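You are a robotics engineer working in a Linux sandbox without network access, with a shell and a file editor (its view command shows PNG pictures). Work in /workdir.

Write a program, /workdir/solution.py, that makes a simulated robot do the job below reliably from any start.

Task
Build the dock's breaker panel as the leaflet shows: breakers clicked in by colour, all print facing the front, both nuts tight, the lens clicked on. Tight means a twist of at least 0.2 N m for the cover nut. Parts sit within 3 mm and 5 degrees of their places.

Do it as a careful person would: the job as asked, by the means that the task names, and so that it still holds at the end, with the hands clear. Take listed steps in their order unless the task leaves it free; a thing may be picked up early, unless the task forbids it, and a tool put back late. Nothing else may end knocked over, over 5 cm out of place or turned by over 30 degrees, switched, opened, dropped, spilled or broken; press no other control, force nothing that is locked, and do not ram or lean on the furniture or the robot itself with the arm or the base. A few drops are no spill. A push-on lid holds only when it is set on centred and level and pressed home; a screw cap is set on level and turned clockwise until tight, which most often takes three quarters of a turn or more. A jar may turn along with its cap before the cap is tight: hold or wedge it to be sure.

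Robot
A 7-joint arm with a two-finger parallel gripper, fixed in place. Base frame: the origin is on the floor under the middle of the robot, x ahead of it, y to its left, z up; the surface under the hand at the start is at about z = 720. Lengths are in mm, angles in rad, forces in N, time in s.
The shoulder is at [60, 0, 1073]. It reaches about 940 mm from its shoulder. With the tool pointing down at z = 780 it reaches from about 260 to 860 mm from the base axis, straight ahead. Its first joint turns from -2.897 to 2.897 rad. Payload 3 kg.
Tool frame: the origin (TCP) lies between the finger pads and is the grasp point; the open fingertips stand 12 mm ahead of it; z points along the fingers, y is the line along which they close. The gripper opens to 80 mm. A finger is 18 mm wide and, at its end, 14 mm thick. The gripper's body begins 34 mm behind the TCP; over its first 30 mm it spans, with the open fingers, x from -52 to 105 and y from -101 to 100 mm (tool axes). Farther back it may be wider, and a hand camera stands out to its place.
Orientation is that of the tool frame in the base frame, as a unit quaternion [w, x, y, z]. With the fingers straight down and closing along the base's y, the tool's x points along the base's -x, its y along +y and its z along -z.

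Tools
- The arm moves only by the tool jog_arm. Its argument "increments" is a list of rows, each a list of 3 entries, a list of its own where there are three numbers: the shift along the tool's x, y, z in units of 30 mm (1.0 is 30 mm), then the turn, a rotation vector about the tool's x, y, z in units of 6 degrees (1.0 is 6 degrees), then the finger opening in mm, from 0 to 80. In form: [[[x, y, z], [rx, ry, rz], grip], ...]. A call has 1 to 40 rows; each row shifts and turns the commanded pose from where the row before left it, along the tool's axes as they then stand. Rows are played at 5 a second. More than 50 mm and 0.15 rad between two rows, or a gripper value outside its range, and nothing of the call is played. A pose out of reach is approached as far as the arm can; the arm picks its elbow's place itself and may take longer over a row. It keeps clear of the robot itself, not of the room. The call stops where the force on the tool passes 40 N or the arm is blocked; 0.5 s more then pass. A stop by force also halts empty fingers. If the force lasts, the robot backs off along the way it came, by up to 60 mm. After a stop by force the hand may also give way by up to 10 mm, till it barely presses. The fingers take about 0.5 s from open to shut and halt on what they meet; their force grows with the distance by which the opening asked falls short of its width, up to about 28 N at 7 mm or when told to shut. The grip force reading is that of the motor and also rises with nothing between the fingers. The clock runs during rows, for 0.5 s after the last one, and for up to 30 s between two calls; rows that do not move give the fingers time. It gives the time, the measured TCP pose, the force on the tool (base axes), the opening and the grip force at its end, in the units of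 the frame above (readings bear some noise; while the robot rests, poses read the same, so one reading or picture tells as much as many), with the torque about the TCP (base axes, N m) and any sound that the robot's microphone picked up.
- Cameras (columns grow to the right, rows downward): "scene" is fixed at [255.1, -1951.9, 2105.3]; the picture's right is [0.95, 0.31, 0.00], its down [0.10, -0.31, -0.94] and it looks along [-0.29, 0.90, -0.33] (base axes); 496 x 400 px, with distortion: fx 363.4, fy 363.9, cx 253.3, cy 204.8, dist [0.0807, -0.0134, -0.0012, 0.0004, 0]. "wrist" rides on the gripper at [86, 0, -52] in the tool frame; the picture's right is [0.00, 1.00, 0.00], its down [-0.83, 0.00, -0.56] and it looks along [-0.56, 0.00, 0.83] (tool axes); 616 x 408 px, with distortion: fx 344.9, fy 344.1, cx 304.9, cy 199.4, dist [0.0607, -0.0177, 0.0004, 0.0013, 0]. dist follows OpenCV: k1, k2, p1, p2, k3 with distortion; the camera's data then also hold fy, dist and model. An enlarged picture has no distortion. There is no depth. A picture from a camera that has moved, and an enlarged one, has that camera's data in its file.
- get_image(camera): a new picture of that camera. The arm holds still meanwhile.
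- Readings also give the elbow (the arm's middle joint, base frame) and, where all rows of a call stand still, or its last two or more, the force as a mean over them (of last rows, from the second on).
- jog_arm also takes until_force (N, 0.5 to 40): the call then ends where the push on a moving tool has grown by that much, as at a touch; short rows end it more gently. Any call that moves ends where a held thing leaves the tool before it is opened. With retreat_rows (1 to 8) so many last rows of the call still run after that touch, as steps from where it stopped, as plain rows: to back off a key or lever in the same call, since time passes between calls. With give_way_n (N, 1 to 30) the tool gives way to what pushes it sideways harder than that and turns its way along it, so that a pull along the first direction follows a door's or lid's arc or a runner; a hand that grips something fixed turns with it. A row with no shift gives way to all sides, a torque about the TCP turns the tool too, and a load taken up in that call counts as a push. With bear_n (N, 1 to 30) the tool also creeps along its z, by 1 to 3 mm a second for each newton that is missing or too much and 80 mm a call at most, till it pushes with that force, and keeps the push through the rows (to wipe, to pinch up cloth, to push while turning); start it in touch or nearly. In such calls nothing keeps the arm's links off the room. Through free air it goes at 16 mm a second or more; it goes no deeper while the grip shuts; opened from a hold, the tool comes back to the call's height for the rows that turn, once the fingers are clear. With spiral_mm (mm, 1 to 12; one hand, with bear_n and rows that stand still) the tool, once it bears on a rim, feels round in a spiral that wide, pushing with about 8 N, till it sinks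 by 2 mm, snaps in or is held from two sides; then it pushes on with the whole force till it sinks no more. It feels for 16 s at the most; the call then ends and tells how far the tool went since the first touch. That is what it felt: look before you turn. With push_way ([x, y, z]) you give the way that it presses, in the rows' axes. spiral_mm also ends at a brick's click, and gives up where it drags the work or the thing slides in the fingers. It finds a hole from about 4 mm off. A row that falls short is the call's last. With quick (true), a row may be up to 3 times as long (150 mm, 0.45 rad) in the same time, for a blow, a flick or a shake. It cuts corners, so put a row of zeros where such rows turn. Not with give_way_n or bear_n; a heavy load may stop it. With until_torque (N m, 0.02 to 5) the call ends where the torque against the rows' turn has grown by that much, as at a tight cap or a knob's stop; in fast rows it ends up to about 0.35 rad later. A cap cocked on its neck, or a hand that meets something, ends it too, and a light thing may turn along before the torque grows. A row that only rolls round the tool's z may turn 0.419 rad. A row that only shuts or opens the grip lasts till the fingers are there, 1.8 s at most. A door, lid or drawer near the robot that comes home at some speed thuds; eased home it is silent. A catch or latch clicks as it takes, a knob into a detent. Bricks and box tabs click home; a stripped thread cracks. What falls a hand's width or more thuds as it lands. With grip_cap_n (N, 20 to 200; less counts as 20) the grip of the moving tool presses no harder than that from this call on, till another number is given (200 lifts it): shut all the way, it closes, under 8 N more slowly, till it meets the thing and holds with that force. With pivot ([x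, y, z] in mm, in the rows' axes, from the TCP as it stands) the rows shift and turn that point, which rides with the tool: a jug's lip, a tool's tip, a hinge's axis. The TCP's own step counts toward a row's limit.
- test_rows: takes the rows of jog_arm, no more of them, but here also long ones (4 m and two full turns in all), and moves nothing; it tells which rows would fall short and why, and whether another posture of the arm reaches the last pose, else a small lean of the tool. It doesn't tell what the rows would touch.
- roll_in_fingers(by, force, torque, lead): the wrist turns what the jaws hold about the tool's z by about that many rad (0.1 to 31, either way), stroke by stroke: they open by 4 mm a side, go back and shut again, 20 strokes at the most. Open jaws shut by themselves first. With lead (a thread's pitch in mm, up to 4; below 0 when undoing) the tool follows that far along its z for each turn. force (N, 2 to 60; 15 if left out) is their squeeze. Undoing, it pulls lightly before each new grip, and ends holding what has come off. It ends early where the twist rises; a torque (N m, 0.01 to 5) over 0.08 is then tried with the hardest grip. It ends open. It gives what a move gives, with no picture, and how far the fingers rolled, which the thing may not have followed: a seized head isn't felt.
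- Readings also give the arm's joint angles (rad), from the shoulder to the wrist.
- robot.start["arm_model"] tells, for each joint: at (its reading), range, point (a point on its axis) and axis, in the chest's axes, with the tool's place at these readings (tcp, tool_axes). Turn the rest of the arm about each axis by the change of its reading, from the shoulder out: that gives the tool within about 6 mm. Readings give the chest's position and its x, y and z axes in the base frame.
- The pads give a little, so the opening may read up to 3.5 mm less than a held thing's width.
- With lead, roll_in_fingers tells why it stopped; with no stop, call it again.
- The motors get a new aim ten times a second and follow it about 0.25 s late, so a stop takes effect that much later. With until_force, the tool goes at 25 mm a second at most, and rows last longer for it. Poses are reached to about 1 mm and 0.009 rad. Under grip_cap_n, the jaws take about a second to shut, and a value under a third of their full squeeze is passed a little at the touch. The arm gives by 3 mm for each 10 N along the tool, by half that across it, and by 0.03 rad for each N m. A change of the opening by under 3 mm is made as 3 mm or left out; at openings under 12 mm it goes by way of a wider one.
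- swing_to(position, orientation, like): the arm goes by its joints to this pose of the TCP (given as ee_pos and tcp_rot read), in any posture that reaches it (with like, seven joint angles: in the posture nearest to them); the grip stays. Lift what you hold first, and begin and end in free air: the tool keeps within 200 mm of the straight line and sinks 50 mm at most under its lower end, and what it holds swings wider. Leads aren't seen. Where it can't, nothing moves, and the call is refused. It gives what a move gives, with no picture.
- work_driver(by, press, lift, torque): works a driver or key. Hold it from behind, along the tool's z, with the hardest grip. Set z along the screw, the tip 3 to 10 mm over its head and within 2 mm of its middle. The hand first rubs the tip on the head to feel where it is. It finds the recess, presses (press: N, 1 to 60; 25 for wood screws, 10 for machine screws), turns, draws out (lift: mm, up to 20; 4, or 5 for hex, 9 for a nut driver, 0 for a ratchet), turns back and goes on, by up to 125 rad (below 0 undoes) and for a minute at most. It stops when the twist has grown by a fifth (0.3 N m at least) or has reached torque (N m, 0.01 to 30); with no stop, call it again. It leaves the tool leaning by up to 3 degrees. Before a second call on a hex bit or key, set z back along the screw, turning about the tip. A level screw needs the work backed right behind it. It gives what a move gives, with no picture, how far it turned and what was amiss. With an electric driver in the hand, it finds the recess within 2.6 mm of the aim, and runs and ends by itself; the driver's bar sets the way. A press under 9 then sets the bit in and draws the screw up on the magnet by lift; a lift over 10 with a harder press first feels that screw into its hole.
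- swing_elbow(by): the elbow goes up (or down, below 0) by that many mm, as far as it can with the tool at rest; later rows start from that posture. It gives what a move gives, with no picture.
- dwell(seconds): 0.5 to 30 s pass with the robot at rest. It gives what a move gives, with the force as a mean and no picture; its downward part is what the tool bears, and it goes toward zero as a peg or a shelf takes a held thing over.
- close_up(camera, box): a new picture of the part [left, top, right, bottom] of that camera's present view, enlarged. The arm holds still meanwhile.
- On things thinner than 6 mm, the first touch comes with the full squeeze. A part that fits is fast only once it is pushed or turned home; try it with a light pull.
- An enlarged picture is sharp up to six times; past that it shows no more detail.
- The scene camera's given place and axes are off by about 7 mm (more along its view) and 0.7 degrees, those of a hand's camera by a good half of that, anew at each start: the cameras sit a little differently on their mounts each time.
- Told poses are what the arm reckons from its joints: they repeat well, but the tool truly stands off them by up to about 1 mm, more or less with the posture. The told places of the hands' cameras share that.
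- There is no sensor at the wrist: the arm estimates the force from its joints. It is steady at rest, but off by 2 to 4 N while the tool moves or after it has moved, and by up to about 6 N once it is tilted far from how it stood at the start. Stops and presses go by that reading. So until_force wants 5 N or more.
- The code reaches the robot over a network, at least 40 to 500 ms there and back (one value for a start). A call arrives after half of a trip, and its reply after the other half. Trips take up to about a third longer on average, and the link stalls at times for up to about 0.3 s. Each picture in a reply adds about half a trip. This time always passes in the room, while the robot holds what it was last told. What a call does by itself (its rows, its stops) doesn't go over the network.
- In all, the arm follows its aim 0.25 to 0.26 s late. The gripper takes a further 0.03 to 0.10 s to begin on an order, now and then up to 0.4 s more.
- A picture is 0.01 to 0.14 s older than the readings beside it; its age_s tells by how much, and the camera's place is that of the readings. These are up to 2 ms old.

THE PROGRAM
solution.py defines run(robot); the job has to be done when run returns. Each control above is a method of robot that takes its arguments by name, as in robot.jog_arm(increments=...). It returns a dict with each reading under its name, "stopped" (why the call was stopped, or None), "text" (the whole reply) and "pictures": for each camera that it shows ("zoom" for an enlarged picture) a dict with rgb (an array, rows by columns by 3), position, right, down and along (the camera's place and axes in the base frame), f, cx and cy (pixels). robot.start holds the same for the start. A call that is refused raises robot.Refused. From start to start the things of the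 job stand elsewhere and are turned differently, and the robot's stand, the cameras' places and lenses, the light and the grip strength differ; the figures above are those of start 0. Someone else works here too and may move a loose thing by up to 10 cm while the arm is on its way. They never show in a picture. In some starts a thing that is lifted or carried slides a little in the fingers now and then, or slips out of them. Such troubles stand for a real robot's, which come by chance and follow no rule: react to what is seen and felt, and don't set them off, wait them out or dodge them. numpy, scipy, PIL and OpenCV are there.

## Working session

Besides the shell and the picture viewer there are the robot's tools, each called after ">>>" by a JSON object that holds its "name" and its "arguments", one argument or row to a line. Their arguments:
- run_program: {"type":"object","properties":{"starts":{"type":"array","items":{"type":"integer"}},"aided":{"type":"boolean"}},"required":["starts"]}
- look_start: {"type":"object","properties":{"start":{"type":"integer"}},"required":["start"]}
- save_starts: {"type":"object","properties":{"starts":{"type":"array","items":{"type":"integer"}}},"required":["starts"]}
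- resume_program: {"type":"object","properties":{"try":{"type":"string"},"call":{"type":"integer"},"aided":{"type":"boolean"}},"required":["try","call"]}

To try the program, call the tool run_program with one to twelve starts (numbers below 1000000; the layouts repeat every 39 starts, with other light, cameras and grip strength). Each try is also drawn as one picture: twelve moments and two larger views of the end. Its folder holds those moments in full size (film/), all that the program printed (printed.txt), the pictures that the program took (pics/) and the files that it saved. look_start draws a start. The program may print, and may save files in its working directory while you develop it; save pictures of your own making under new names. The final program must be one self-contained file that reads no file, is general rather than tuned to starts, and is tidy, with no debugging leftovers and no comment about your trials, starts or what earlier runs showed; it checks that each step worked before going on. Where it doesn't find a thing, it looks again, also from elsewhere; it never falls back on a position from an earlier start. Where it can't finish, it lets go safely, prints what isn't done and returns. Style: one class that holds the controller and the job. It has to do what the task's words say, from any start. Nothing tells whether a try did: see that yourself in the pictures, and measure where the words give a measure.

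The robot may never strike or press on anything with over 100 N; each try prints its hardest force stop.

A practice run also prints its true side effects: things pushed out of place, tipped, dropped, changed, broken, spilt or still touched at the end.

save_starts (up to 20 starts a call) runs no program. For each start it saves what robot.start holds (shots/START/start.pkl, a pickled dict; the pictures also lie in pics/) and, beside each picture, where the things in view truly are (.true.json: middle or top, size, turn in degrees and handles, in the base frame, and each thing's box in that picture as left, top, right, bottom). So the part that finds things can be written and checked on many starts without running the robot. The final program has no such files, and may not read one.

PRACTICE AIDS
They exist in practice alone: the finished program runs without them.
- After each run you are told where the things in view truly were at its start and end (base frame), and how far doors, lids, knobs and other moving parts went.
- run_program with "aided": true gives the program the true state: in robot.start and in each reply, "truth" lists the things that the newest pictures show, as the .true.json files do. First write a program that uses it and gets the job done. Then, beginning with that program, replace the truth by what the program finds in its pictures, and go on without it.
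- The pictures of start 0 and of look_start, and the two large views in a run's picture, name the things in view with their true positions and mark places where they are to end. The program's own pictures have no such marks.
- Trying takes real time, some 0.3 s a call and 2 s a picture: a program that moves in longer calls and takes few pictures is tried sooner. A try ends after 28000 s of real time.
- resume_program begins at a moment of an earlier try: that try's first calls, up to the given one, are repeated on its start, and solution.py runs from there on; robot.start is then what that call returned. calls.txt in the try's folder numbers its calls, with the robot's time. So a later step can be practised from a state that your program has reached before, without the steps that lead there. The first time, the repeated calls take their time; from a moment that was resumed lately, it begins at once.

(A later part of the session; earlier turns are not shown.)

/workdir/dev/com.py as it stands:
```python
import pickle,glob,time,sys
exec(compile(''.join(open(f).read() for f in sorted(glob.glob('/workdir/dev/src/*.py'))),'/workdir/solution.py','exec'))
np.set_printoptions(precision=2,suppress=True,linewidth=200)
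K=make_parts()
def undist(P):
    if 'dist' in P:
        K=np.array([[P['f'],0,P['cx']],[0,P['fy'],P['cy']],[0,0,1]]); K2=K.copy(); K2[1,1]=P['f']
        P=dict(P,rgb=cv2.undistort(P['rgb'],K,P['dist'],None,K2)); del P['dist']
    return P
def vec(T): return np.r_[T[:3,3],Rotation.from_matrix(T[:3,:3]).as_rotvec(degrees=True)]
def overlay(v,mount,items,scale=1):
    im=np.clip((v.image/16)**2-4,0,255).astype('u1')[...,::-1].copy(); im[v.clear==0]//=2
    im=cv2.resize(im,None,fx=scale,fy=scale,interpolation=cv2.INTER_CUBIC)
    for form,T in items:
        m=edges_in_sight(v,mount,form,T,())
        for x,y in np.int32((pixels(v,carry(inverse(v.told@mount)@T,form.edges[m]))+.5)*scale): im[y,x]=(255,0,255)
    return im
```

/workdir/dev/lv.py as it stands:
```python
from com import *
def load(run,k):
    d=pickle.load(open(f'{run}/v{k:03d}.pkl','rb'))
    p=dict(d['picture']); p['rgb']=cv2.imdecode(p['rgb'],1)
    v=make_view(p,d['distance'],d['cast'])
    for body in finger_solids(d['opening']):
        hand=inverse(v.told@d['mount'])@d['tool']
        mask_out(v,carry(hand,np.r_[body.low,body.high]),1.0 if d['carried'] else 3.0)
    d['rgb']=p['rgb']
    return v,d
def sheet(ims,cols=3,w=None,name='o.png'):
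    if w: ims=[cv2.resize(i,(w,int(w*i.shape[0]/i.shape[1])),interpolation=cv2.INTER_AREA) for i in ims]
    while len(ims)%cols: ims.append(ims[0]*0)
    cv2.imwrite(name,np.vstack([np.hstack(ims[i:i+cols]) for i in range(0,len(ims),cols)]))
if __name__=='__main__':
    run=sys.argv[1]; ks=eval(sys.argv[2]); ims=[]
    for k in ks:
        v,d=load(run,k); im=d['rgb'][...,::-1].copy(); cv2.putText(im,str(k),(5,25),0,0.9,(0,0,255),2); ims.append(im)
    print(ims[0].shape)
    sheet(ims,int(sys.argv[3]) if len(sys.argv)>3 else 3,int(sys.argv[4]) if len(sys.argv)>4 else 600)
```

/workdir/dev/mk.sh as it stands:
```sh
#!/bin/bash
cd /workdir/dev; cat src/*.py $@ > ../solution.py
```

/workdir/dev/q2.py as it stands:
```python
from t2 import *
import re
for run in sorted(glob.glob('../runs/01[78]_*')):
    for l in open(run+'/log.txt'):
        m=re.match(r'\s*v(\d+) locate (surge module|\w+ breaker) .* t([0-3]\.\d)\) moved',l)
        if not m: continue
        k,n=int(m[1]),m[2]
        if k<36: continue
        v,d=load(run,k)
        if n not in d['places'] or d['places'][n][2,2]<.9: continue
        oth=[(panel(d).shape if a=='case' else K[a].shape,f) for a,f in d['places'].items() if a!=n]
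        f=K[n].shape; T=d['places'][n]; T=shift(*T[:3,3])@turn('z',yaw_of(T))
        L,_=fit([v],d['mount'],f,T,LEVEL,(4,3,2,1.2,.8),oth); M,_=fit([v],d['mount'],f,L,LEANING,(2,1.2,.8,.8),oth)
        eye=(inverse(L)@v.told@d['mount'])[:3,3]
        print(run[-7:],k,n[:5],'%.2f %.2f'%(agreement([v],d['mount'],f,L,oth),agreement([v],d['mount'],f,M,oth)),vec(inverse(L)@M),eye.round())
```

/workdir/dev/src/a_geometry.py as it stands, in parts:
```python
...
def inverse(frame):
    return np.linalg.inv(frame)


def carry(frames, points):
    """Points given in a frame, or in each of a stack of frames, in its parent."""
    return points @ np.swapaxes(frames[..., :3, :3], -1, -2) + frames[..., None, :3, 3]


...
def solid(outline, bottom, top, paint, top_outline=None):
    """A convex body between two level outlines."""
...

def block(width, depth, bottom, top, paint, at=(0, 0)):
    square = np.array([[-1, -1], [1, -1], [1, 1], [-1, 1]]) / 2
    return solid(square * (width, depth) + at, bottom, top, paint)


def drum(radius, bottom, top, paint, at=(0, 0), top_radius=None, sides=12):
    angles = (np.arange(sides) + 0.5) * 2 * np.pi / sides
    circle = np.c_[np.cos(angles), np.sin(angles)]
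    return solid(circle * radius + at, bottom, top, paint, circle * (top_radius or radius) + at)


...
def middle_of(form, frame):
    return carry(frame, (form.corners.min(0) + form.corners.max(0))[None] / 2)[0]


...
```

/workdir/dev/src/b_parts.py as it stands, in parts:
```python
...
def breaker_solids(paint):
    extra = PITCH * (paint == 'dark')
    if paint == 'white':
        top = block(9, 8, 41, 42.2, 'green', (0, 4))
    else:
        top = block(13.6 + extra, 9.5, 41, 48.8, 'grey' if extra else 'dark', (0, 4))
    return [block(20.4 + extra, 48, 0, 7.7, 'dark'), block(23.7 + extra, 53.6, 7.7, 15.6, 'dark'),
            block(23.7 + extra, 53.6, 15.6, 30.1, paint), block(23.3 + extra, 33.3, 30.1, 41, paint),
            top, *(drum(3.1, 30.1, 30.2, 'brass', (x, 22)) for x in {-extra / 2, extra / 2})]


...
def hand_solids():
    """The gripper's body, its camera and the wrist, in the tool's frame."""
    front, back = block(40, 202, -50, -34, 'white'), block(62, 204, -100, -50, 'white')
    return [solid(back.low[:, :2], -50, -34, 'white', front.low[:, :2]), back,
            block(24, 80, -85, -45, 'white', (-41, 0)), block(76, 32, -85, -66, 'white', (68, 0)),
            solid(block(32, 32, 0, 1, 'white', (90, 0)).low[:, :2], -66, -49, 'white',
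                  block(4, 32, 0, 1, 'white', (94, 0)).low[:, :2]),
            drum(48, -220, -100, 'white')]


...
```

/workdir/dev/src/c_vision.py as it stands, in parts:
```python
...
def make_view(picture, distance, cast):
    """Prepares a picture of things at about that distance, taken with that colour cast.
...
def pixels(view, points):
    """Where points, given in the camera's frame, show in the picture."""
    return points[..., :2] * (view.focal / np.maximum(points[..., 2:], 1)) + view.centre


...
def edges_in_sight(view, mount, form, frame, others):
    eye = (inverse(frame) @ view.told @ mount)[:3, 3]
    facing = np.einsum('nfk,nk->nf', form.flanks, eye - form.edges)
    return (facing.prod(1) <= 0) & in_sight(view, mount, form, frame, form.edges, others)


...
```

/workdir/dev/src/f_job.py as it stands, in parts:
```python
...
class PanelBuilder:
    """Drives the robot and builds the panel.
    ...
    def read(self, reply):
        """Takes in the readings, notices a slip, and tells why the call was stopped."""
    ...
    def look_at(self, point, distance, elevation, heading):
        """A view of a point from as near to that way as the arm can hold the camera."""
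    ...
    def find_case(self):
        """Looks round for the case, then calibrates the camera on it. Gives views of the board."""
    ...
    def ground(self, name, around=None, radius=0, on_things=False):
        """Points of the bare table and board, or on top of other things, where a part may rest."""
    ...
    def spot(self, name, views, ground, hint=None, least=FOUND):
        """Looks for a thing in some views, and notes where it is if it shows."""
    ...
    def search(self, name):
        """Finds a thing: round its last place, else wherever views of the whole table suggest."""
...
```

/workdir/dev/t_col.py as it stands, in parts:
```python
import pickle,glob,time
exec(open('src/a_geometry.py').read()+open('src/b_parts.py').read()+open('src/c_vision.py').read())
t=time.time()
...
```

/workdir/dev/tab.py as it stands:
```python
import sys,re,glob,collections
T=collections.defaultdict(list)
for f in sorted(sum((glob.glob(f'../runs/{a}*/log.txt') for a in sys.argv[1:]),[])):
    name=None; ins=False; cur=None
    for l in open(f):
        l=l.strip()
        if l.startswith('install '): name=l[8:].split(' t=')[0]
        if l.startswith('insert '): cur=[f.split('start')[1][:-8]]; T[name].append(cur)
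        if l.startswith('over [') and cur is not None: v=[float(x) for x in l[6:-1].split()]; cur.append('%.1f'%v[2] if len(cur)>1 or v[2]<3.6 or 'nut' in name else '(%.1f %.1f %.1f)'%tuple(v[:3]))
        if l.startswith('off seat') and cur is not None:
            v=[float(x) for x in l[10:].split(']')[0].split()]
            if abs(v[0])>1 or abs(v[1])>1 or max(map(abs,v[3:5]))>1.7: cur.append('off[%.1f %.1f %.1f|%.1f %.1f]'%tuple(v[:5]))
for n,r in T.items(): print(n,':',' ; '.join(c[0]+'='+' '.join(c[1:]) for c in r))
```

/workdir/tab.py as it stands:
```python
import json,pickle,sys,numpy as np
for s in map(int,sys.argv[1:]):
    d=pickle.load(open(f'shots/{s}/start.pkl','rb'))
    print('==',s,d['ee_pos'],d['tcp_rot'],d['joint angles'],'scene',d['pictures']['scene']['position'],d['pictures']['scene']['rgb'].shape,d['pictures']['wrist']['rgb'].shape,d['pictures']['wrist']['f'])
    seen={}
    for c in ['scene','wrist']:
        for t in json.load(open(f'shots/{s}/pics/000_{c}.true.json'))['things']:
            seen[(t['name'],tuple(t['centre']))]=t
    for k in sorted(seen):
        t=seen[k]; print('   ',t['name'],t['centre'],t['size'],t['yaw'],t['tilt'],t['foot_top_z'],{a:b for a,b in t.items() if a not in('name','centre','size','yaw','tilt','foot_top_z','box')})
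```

```bash
cd /workdir/dev && python tab.py 017 018 | cut -c1-900; cd ..; grep -A16 "install surge" runs/018_start62/log.txt | head -5; awk '/install surge/,/install red/' runs/018_start62/log.txt | tail -24 | cut -c1-170
```

```text
main breaker : 28=(-0.2 0.0 7.2) 2.3 ; 3=0.9 ; 40=(0.4 -0.0 4.6) 4.5 ; 41=1.1 ; 54=(0.5 -0.1 6.7) 2.4 ; 60=(-0.6 -0.0 5.8) 1.6 ; 61=1.9 ; 62=2.1 ; 68=1.6 ; 69=1.7
surge module : 28=(-0.1 0.1 5.7) 0.9 ; 3=(-0.2 -0.4 8.1) 4.5 7.8 3.6 5.2 3.4 ; 40=(-0.3 0.8 7.6) 4.0 ; 41=(0.8 -0.2 8.3) 5.0 ; 60=(-0.1 0.3 5.5) 4.1 ; 61=(-0.2 -0.5 6.5) 4.5 ; 62=(-0.5 -0.2 6.1) 4.0 ; 68=(1.6 0.1 7.1) 6.3 8.2 6.0 8.2 4.2 off[2.2 -0.0 1.6|1.0 -1.0] ; 69=(0.6 0.2 5.8) 4.0
red breaker : 28=1.8 ; 3=(0.2 0.3 6.3) 2.4 ; 40=1.9 ; 41=-2.2 ; 60=(0.6 0.5 6.9) 2.4 ; 61=1.8 ; 62=(-0.2 0.7 6.4) 1.8 ; 68=-0.1 2.1 1.7 ; 69=2.0
yellow breaker : 28=2.0 ; 3=(0.3 0.3 6.9) 2.3 ; 40=1.4 ; 41=2.3 off[0.4 -0.0 2.0|0.1 2.0] ; 60=2.0 ; 61=(0.2 -0.2 7.2) 2.4 off[0.1 0.2 1.3|0.2 1.9] ; 62=1.9 ; 68=(-0.4 0.2 7.0) 2.1 off[-0.2 0.5 0.9|1.1 1.9] ; 69=1.2
blue breaker : 28=2.0 ; 3=(0.0 -0.4 5.8) 0.6 ; 40=1.3 ; 41=2.0 ; 60=1.9 ; 61=2.0 ; 62=1.1 ; 68=1.3 ; 69=2.0
green breaker : 28=1.9 ; 3=0.9 ; 40=1.1 ; 41=1.9 ; 60=1.8 ; 61=1.8 ; 62=1.0 ; 68=(-0.1 0.2 6.3) 2.1 off[-0.4 0.4 0.8|0.9 2.5] ; 69=(-0.1 -0.2 6.4) 1.8
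ground bar : 28=0.7 1.0 ; 3=0.3 1.4 ; 40=0.7 0.9 off[-1.2 0.5 1.3|-0.0 0.2] ; 41=1.4 1.7 ; 60=0.6 0.9 off[-1.2 0.6 1.5|0.1 0.3] ; 61=(0.2 0.7 5.2) -0.2 0.4 ; 62=0.8 0.8 ; 68=1.1 1.5 ; 69=0.6 1.0
neutral bar : 28=0.3 1.3 off[-1.6 0.1 1.4|-0.1 -1.1] ; 3=0.8 0.8 off[-1.4 0.3 1.4|-0.1 -0.8] ; 40=0.7 0.9 off[-1.3 0.2 1.1|-0.2 -1.0] ; 41=(0.8 0.4 6.9) 6.9 1.5 1.4 off[-1.3 -0.6 2.0|-0.4 -0.4] ; 60= ; 61=1.1 1.1 ; 62=(0.5 0.4 3.6) 2.0 1.4 ; 68=1.1 1.1 ; 69=(0.6 -0.1 4.5) 1.5 2.3
cover : 28=(-0.4 0.3 17.4) -0.1 0.0 ; 3=0.5 -0.1 ; 40=0.1 -0.4 ; 61=0.1 -0.2 ; 62=0.1 0.2 ; 68=(0.6 -0.0 14.7) -1.9 -0.2 ; 69=0.2 0.3
front nut : 28=5.8 5.8 ; 3=6.3 6.3 ; 40=5.8 5.8 ; 61=5.9 5.6 ; 62=5.6 5.7 ; 68=5.8 6.0 ; 69=8.2 8.1 off[-1.4 -1.2 7.8|-0.1 0.5]
back nut : 28=6.1 6.1 ; 3=6.3 6.5 ; 61=5.4 5.4 ; 62=6.1 6.0 ; 68=5.4 5.9 ; 69=6.2 6.0
lens : 28=1.3 off[0.2 1.6 -2.2|0.4 -0.3] ; 3=1.2 ; 61=1.2 ; 62=1.7 off[0.4 1.1 -0.2|0.2 0.1] ; 68=1.6 ; 69=1.3
install surge module t=209 cpu=53
  next_move surge module t=209 cpu=53
    -> next_move Move(w54 o65 seat=False goal(418.3 -164.4 2.8 y1.1 t90.0))
  pick surge module Move(w54 o65 seat=False goal(418.3 -164.4 2.8 y1.1 t90.0)) t=209 cpu=57
    v39 locate surge module 0.72 (-172.7 -104.8 12.3 y179.7 t90.2) moved 0.3 0
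  set_down (-400.0 -200.0 -9.0 y30.0 t0.0) t=268 cpu=61
    v42 held 0.65 [-0.86  0.47  0.85  0.07  0.27  0.03]
    ! stopped in row 7: touch  (-396.3 -196.8 15.7 y30.3 t144.7) op 54.2  
    release t=283 cpu=61
  next_move surge module t=291 cpu=61
    -> next_move Move(w33 o44 seat=True goal(-25.4 -0.1 4.1 y-0.1 t0.0))
  pick surge module Move(w33 o44 seat=True goal(-25.4 -0.1 4.1 y-0.1 t0.0)) t=291 cpu=62
    v43 locate surge module 0.72 (-400.8 -198.9 -8.8 y27.9 t0.0) moved 0.9 2
  insert (-108.8 -733.5 -724.5 y45.0 t0.0) t=311 cpu=62
    v44 held 0.59 [-0.7  -0.35  0.49  0.04  1.15  0.  ]
    v44 case 0.69 (-0.1 0.2 0.0 y-0.0 t0.0) True
    v45 held 0.64 [ 0.61  0.5  -0.58 -0.03  0.27  0.02]
    v45 case 0.68 (-0.5 0.2 -0.1 y-0.1 t0.0) True
    ! stopped in row 5: touch  (-26.4 -0.1 56.9 y179.8 t178.8) op 33.5  
      over [-0.46 -0.25  6.11  0.    0.21 -0.16]
    ! stopped in row 5: it sank and bears again, or is held from two sides  (-26.2 -1.8 54.7 y179.7 t177.5) op 33.5 [-1.2, -1.5, -2.1] 
      over [-0.4  -0.04  3.96  2.28  0.41 -0.24]
    !  snap (-25.9 -0.1 50.5 y179.5 t177.7) op 33.5  
  release t=338 cpu=63
  is_seated surge module 0 t=343 cpu=63
    v46 case 0.70 (-0.0 0.4 0.1 y-0.1 t0.0) True
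    -> is_seated True
    off seat [ 0.46  0.04  0.15  0.08 -1.36 -0.23] 0.75
install red breaker t=343 cpu=64
```

```bash
cd /workdir; awk '$2>309 && $2<340' runs/018_start62/calls.txt; grep -n "insert" runs/018_start62/log.txt | head -4
```

```text
138 309.2 s jog_arm
139 310.8 s jog_arm
140 312.1 s jog_arm
141 314.3 s swing_to
142 315.8 s jog_arm
143 316.3 s close_up
144 318.6 s jog_arm
145 321.0 s jog_arm
146 322.2 s jog_arm
147 322.7 s close_up
148 324.8 s jog_arm
149 326.4 s jog_arm
150 328.4 s jog_arm
151 335.2 s jog_arm
152 338.2 s jog_arm
78:  insert (-135.7 -760.4 -724.4 y45.0 t0.0) t=186 cpu=52
112:  insert (-108.8 -733.5 -724.5 y45.0 t0.0) t=311 cpu=62
132:  insert (-90.8 -715.5 -724.5 y45.0 t0.0) t=364 cpu=65
159:  insert (-72.8 -697.6 -724.5 y45.0 t0.0) t=453 cpu=70
```

```bash
cd /workdir && cat > solution.py <<'EOF'
import numpy as np, cv2
def run(robot):
    def show(tag, r):
        print(tag, r['ee_pos'], np.round(r['ft_force'],1), r['wrist_torque'], r.get('heard'), (r.get('stopped') or '')[:40])
    show('start', robot.start)
    still=[[0,0,0],[0,0,0],0]
    def pic(n):
        p=robot.close_up(camera='wrist',box=[205,170,405,370])['pictures']['zoom']; cv2.imwrite(n,p['rgb'][...,::-1])
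    pic('a.png')
    for k in range(16):
        r=robot.jog_arm(increments=[[[0,0,1/30],[0,0,0],0],still,still]); show(k,r)
        if k==5: pic('b.png')
        if r.get('heard'): break
    pic('c.png')
EOF
```

```text
(no output)
```

>>> {"name": "resume_program", "arguments": {
  "try": "018_start62",
  "call": 149
}}

```text
start 62: the program ran to its end; ended at 355 s after 19 calls; force stops 0; side effects: db surge is still touched; picture: runs/021_start62/film.png
truly, at the start (base frame, mm): neutral bar middle [386.0, 787.0, 737.0], turned -149.0 degrees; ground bar middle [548.0, 657.0, 737.0], turned -111.0 degrees; panel cover middle [810.0, 286.0, 752.0], turned -45.0 degrees; double breaker middle [350.0, 696.0, 753.0], turned -45.0 degrees; surge module middle [365.0, 509.0, 741.0], turned -99.0 degrees; red breaker middle [284.0, 631.0, 753.0], turned -45.0 degrees; yellow breaker middle [409.0, 650.0, 741.0], turned -8.0 degrees; blue breaker middle [316.0, 580.0, 741.0], turned 126.0 degrees; green breaker middle [449.0, 597.0, 753.0], turned -45.0 degrees
truly, at the end (base frame, mm): panel cover middle [810.0, 286.0, 752.0], turned -45.0 degrees; double breaker middle [525.0, 487.0, 758.0], turned -45.0 degrees; surge module middle [552.0, 460.0, 755.0], turned -45.0 degrees; blue breaker middle [316.0, 581.0, 741.0], turned 138.0 degrees; dock panel case middle [570.0, 442.0, 756.0], turned -45.0 degrees; dock panel parts board middle [598.0, 456.0, 729.0], turned -45.0 degrees; dock panel leaflet middle [641.0, 793.0, 853.0], turned -45.0 degrees; yellow t-shirt middle [946.0, 508.0, 726.0], its own corners (two of the hem, then the upper outer ends) [[741.0, 538.0, 722.0], [976.0, 302.0, 722.0], [980.0, 444.0, 725.0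], [886.0, 545.0, 725.0]], the middle of its top edge [876.0, 437.0, 726.0], 52% lying open
start [551.2, 460.4, 788.7] [0.3 0.2 0.9] [0.05, -0.01, 0.13] None 
0 [551.1, 461.0, 787.8] [-0.4  1.3  0.9] [0.1, 0.03, 0.07] None 
1 [550.8, 460.8, 787.0] [-0.5  0.7  2. ] [0.1, 0.03, 0.09] None 
2 [550.8, 460.8, 786.8] [-0.2  0.3  3.4] [0.09, 0.01, 0.1] None 
3 [551.1, 460.6, 786.1] [-0.9  0.9  4.7] [-0.01, -0.04, 0.13] None 
4 [551.1, 460.6, 786.0] [-1.3  0.5  6. ] [-0.02, -0.02, 0.1] None 
5 [551.1, 460.7, 785.7] [-1.7 -0.3  7.6] [-0.01, -0.02, 0.09] None 
6 [551.1, 460.7, 785.7] [-2.  -0.6  8.2] [-0.02, 0.02, 0.09] None 
7 [551.0, 460.8, 785.4] [-2.4 -1.1  9.7] [-0.02, 0.02, 0.09] None 
8 [551.0, 460.8, 785.2] [-3.1 -1.6 11.6] [-0.05, 0.03, 0.09] None 
9 [551.1, 460.8, 785.0] [-3.9 -1.2 13.4] [0.03, 0.07, 0.1] None 
10 [551.1, 460.7, 784.5] [-4.2 -2.1 13.2] [-0.05, 0.06, 0.1] None 
11 [551.2, 460.6, 784.2] [-4.7 -1.5 15.1] [-0.01, 0.12, 0.11] None 
12 [551.2, 460.9, 783.7] [-5.  -2.4 16.3] [0.01, 0.16, 0.15] None 
13 [551.3, 460.9, 783.7] [-5.3 -2.6 17.1] [-0.01, 0.17, 0.16] None 
14 [551.4, 460.9, 783.4] [-5.7 -2.6 18.4] [-0.06, 0.19, 0.13] None 
15 [551.6, 460.6, 779.8] [-3.4 -0.6 12.4] [0.06, -0.08, 0.2] snap
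```

```bash
cd /workdir/runs/021_start62 && python -c "
import cv2,numpy as np
ims=[cv2.imread(n+'.png') for n in 'abc']; print(ims[0].shape)
cv2.imwrite('/workdir/dev/o.png',np.hstack([cv2.resize(i,(620,620)) for i in ims]))"
```

```text
(411, 616, 3)
```

View /workdir/dev/o.png

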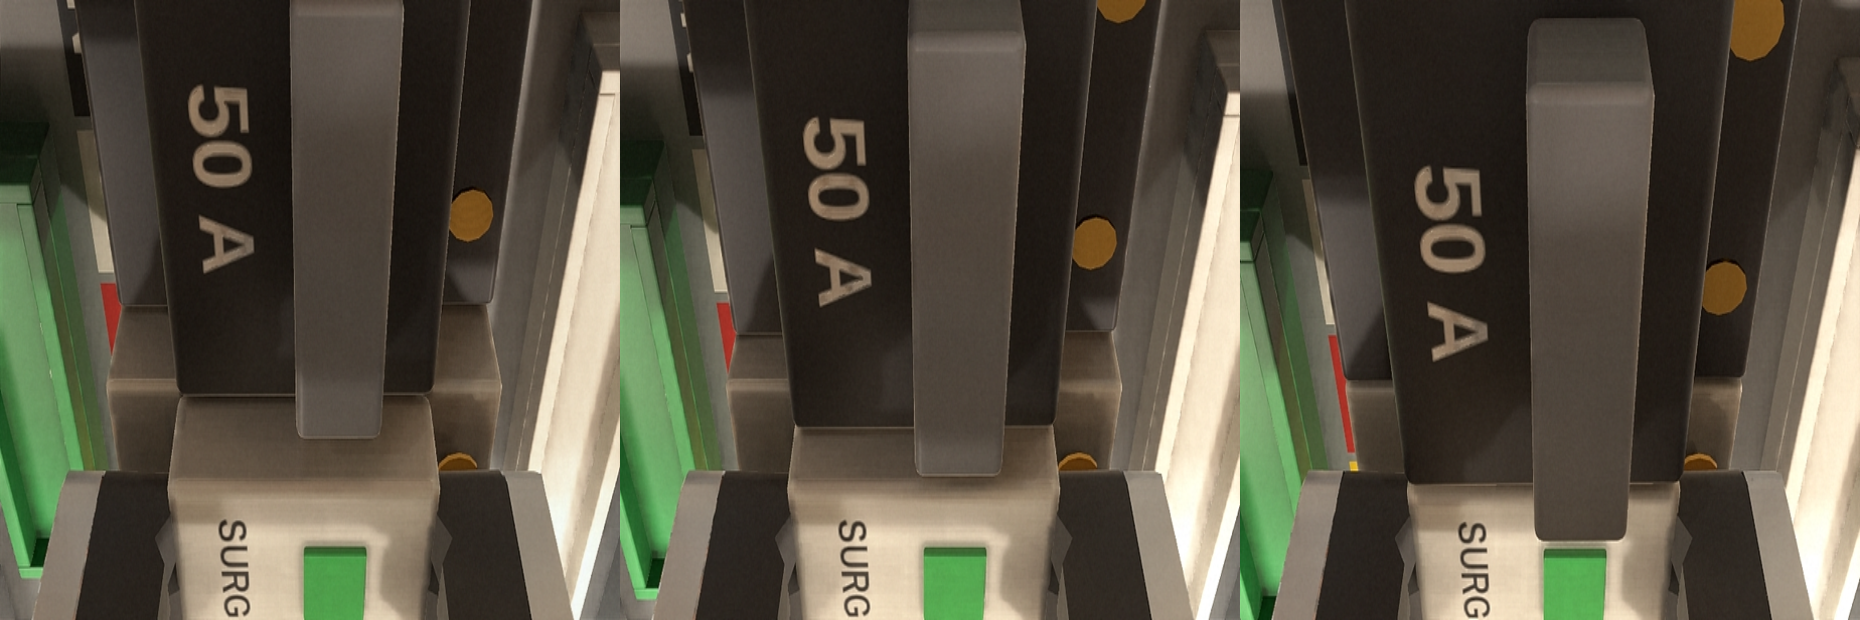

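```bash
cd /workdir/dev && cat > x_foot.py <<'EOF'

def run(robot):
    import pickle
    b = PanelBuilder(robot); views = b.find_case(); out = []
    for name in sorted(b.to_do, key=lambda name: (name != 'cover', 'bar' in name)):
        b.spot(name, views, b.ground(name), least=FAINT)
    def zoom(name, point, ways, half):
        for dist, el, head in ways:
            v = b.look_at(point, dist, el, head)
            c = pixels(v, carry(inverse(v.told @ b.mount), point[None]))[0]
            p = robot.close_up(camera='wrist', box=[int(c[0]-half*1.5), int(c[1]-half), int(c[0]+half*1.5), int(c[1]+half)])['pictures']['zoom']
            out.append(dict(name=name, picture=p, mount=b.mount, frame=b.places[name], cast=b.cast, places=dict(b.places)))
    for name in ('red breaker', 'surge module', 'yellow breaker', 'neutral bar'):
        m = middle_of(b.parts[name].shape, b.places[name])
        b.doubts[name] = m; b.search(name)
        m = middle_of(b.parts[name].shape, b.places[name])
        zoom(name, m, [(190, 50, h) for h in (0, 60, -60, 120)] + [(170, 90, 150)], 75)
    pickle.dump(out, open('zoom.pkl', 'wb'))
EOF
./mk.sh x_foot.py
```

```text
(no output)
```

>>> {"name": "run_program", "arguments": {
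  "starts": [62]
}}

```text
start 62: the program ran to its end; ended at 208 s after 96 calls; force stops 0; side effects: none; picture: runs/022_start62/film.png
truly, at the start (base frame, mm): neutral bar middle [386.0, 787.0, 737.0], turned -149.0 degrees; ground bar middle [548.0, 657.0, 737.0], turned -111.0 degrees; panel cover middle [810.0, 286.0, 752.0], turned -45.0 degrees; double breaker middle [350.0, 696.0, 753.0], turned -45.0 degrees; surge module middle [365.0, 509.0, 741.0], turned -99.0 degrees; red breaker middle [284.0, 631.0, 753.0], turned -45.0 degrees; yellow breaker middle [409.0, 650.0, 741.0], turned -8.0 degrees; blue breaker middle [316.0, 580.0, 741.0], turned 126.0 degrees; green breaker middle [449.0, 597.0, 753.0], turned -45.0 degrees
truly, at the end (base frame, mm): neutral bar middle [386.0, 787.0, 737.0], turned -149.0 degrees; panel cover middle [810.0, 286.0, 752.0], turned -45.0 degrees; double breaker middle [350.0, 696.0, 753.0], turned -45.0 degrees; surge module middle [365.0, 509.0, 741.0], turned -99.0 degrees; red breaker middle [284.0, 631.0, 753.0], turned -45.0 degrees; yellow breaker middle [409.0, 650.0, 741.0], turned -8.0 degrees; blue breaker middle [316.0, 580.0, 741.0], turned 126.0 degrees; green breaker middle [449.0, 597.0, 753.0], turned -45.0 degrees; dock panel leaflet middle [641.0, 793.0, 853.0], turned -45.0 degrees; dock panel case middle [569.0, 442.0, 756.0], turned -45.0 degrees; dock panel parts board middle [598.0, 456.0, 729.0], turned -45.0 degrees
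```

```bash
cd /workdir/dev && cat > z1.py <<'EOF'
from lv import *
Z=pickle.load(open('../runs/022_start62/zoom.pkl','rb')); ims=[]
for k in eval(sys.argv[1]):
    z=Z[k]; v=make_view(z['picture'],60,z['cast']); f=K[z['name']].shape
    T,_=fit([v],z['mount'],f,z['frame'],(3,3,.3,.1,.1,2),(1.5,1,.6,.4))
    S=1.5; im=cv2.resize(np.uint8(255*(z['picture']['rgb'][...,::-1]/255.)**0.7),None,fx=S,fy=S,interpolation=cv2.INTER_CUBIC)
    m=edges_in_sight(v,z['mount'],f,T,())
    for x,y in np.int32((pixels(v,carry(inverse(v.told@z['mount'])@T,f.edges[m]))+.5)*S): cv2.circle(im,(int(x),int(y)),1,(255,0,255),-1)
    print(k,z['name'],(inverse(T)@v.told@z['mount'])[:3,3], v.focal*S/190)
    ims.append(im[:610,:920])
sheet(ims,2)
EOF
python z1.py "[0,1,2,3]"
```

```text
0 red breaker [  42.16 -116.73  167.3 ] 7.457368421052632
1 red breaker [120.96 -20.58 167.41] 7.461315789473685
2 red breaker [-80.2  -96.41 166.  ] 7.457368421052632
3 red breaker [ 77.55  95.88 167.76] 7.461315789473685
```

View /workdir/dev/o.png

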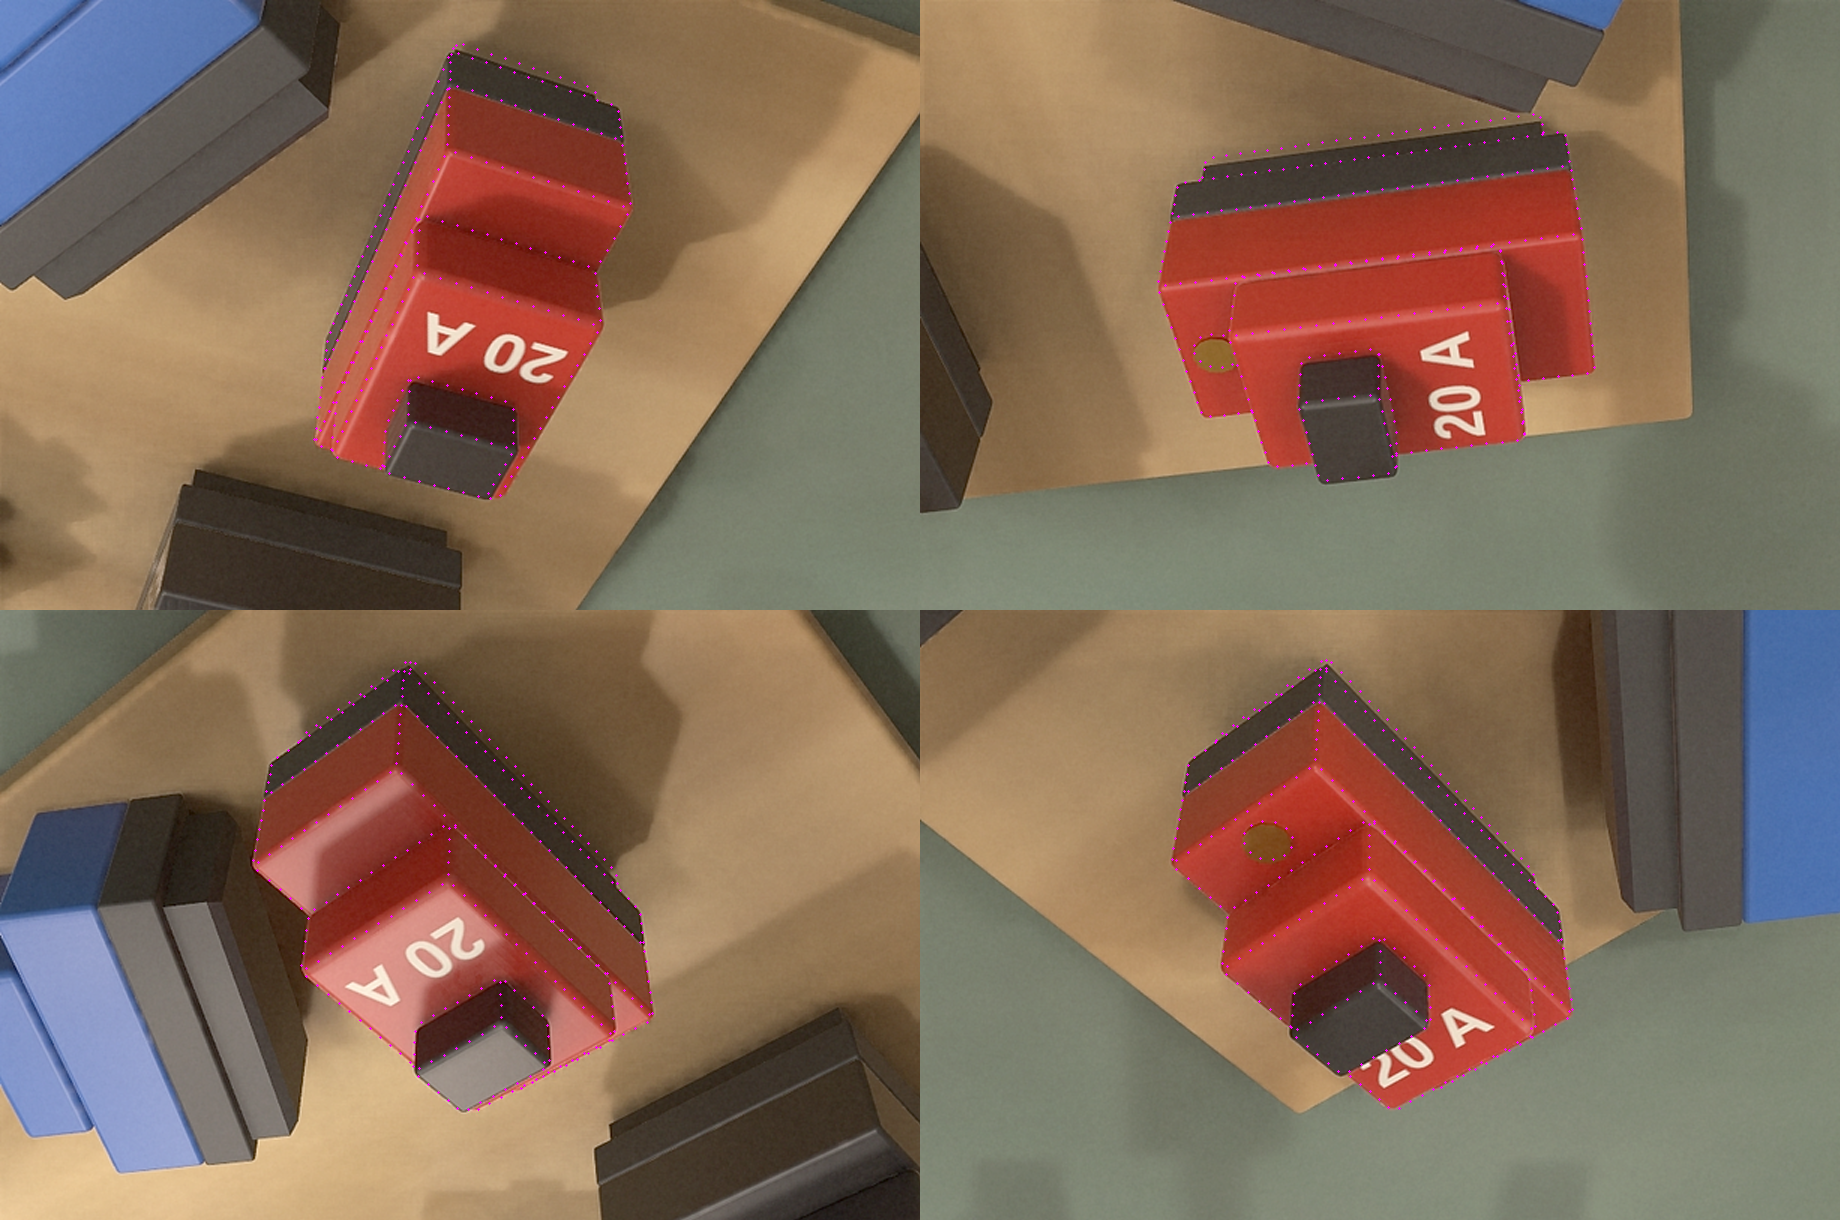

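```bash
cd /workdir/dev && python z1.py "[5,6,7,9,10,11]"
```

```text
5 surge module [ 142.26 -107.29  -41.33] 7.457368421052632
6 surge module [ 142.16    0.37 -102.76] 7.461315789473685
7 surge module [ 143.51 -107.38   82.07] 7.461315789473685
9 surge module [169.03   3.34  19.77] 7.461315789473685
10 yellow breaker [142.94 -97.04 100.56] 7.461315789473685
11 yellow breaker [ 143.04 -114.6   -21.32] 7.461315789473685
```

View /workdir/dev/o.png

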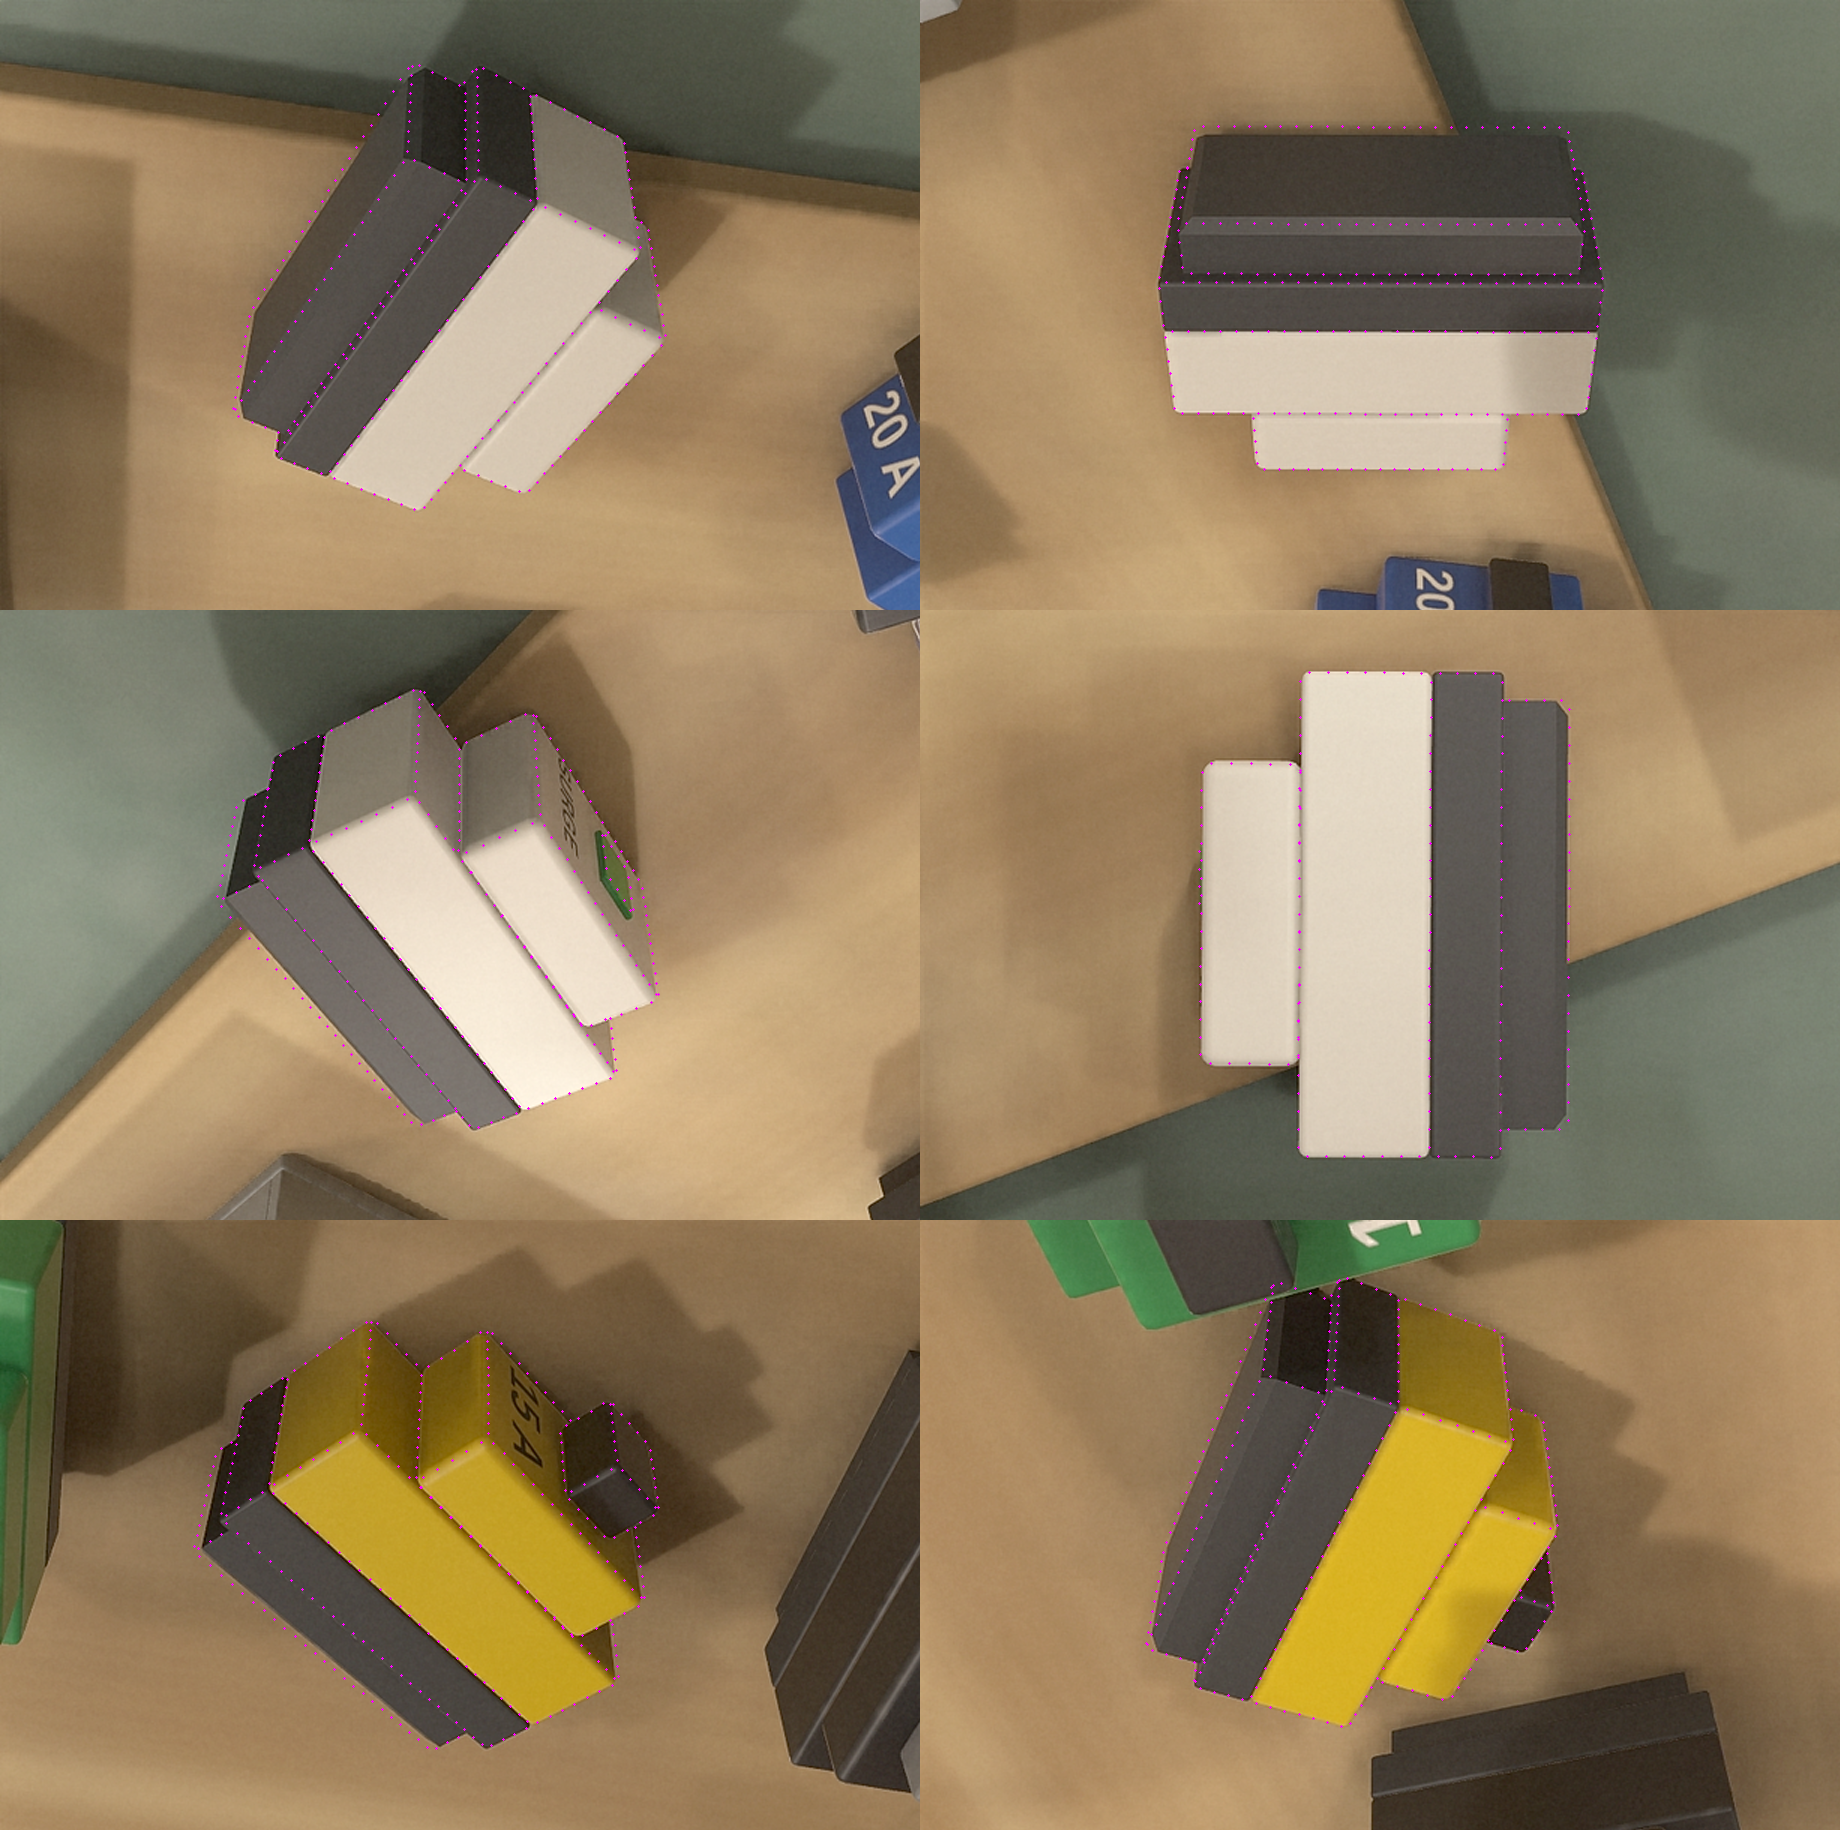

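```bash
cd /workdir/dev && cp -r src src_018 && python - <<'EOF'
import re
p='src/a_geometry.py'; s=open(p).read()
s=s.replace('''def block(width, depth, bottom, top, paint, at=(0, 0)):
    square = np.array([[-1, -1], [1, -1], [1, 1], [-1, 1]]) / 2
    return solid(square * (width, depth) + at, bottom, top, paint)
''','''def oblong(width, depth, at=(0, 0)):
    return np.array([[-1, -1], [1, -1], [1, 1], [-1, 1]]) / 2 * (width, depth) + at


def block(width, depth, bottom, top, paint, at=(0, 0)):
    return solid(oblong(width, depth, at), bottom, top, paint)
''')
open(p,'w').write(s)
p='src/b_parts.py'; s=open(p).read()
s=s.replace('''    return [block(20.4 + extra, 48, 0, 7.7, 'dark'), block(23.7 + extra, 53.6, 7.7, 15.6, 'dark'),
''','''    return [solid(oblong(17.4 + extra, 45), 0, 1.6, 'dark', oblong(20.4 + extra, 48)),
            block(20.4 + extra, 48, 1.6, 7.7, 'dark'), block(23.7 + extra, 53.6, 7.7, 15.6, 'dark'),
''')
s=s.replace('''    front, back = block(40, 202, -50, -34, 'white'), block(62, 204, -100, -50, 'white')
    return [solid(back.low[:, :2], -50, -34, 'white', front.low[:, :2]), back,
            block(24, 80, -85, -45, 'white', (-41, 0)), block(76, 32, -85, -66, 'white', (68, 0)),
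            solid(block(32, 32, 0, 1, 'white', (90, 0)).low[:, :2], -66, -49, 'white',
                  block(4, 32, 0, 1, 'white', (94, 0)).low[:, :2]),
            drum(48, -220, -100, 'white')]
''','''    return [solid(oblong(62, 204), -50, -34, 'white', oblong(40, 202)), block(62, 204, -100, -50, 'white'),
            block(24, 80, -85, -45, 'white', (-41, 0)), block(76, 32, -85, -66, 'white', (68, 0)),
            solid(oblong(32, 32, (90, 0)), -66, -49, 'white', oblong(4, 32, (94, 0))),
            drum(48, -220, -100, 'white')]
''')
open(p,'w').write(s)
EOF
python z1.py "[1,6,15,16,17,19]"; python q2.py 2>&1 | awk 'NR%3==0' | head -24
```

```text
1 red breaker [120.95 -20.58 167.41] 7.461315789473685
6 surge module [ 142.2     0.36 -102.81] 7.461315789473685
15 neutral bar [ 52.34   2.66 190.02] 7.461315789473685
16 neutral bar [ 52.32   2.69 190.02] 7.461315789473685
17 neutral bar [ 36.27  38.54 190.16] 7.461315789473685
19 neutral bar [  4.22   0.26 177.25] 7.461315789473685
start28 47 yello 0.66 0.70 [-0.62  0.06  0.11  0.09  1.53 -0.08] [ 82.   2. 171.]
_start3 51 surge 0.65 0.69 [-0.13 -0.02  0.75  0.01  1.08 -0.06] [ 86.  -5. 181.]
_start3 72 yello 0.66 0.66 [-0.03  0.1  -0.01  0.16  0.16 -0.05] [ 85.  -5. 180.]
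_start3 83 green 0.62 0.62 [-0.11 -0.05 -0.01 -0.11  0.24 -0.04] [-87.   4. 181.]
start40 51 yello 0.67 0.67 [-0.24 -0.06  0.31 -0.08  0.2  -0.04] [-88.  -6. 179.]
start41 46 surge 0.65 0.68 [ 0.47  0.04  0.35  0.06 -1.62  0.09] [-82.   3. 180.]
start41 55 red b 0.65 0.65 [ 0.19  0.05  0.08  0.08 -0.5   0.07] [-84.   3. 179.]
start41 60 blue  0.57 0.59 [-0.14  0.15  0.66  0.53  1.17 -0.19] [ 95. -28. 189.]
start41 69 blue  0.62 0.65 [-0.18  0.09  0.42  0.17  0.97 -0.06] [ 84.  -2. 179.]
start54 41 main  0.63 0.68 [-0.81  0.28  0.41  0.59  1.04  0.16] [-85.   0. 173.]
start54 75 surge 0.66 0.69 [-0.49 -0.08  0.06 -0.16  1.19  0.07] [ 83.  -2. 174.]
start54 84 surge 0.69 0.69 [-0.16 -0.11 -0.11 -0.23  0.24  0.13] [ 85.  -0. 171.]
start60 54 red b 0.67 0.69 [-0.28  0.1   0.13  0.18  0.73 -0.13] [ 88.  -1. 179.]
start60 70 green 0.68 0.68 [-0.18 -0.02  0.1  -0.03  0.5  -0.01] [ 88.  -2. 179.]
start61 45 red b 0.68 0.69 [-0.1  -0.04  0.23 -0.08  0.44  0.01] [ 86.   7. 179.]
start61 57 green 0.64 0.65 [-0.17 -0.    0.2  -0.02  0.58 -0.01] [ 87.   6. 177.]
start62 53 yello 0.69 0.69 [ 0.13 -0.   -0.05 -0.   -0.21 -0.01] [-88.   1. 176.]
start68 43 surge 0.68 0.69 [ 0.21  0.07  0.15  0.13 -0.72  0.06] [-87.   0. 190.]
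start68 64 yello 0.63 0.67 [-0.76  0.05 -0.13  0.05  1.47 -0.14] [ 91.  -1. 186.]
start68 79 green 0.64 0.66 [-0.09  0.08  0.31  0.16  0.56 -0.08] [ 89.  -1. 189.]
start69 47 yello 0.66 0.66 [-0.12 -0.07  0.03 -0.12  0.23 -0.05] [-88.   0. 180.]
```

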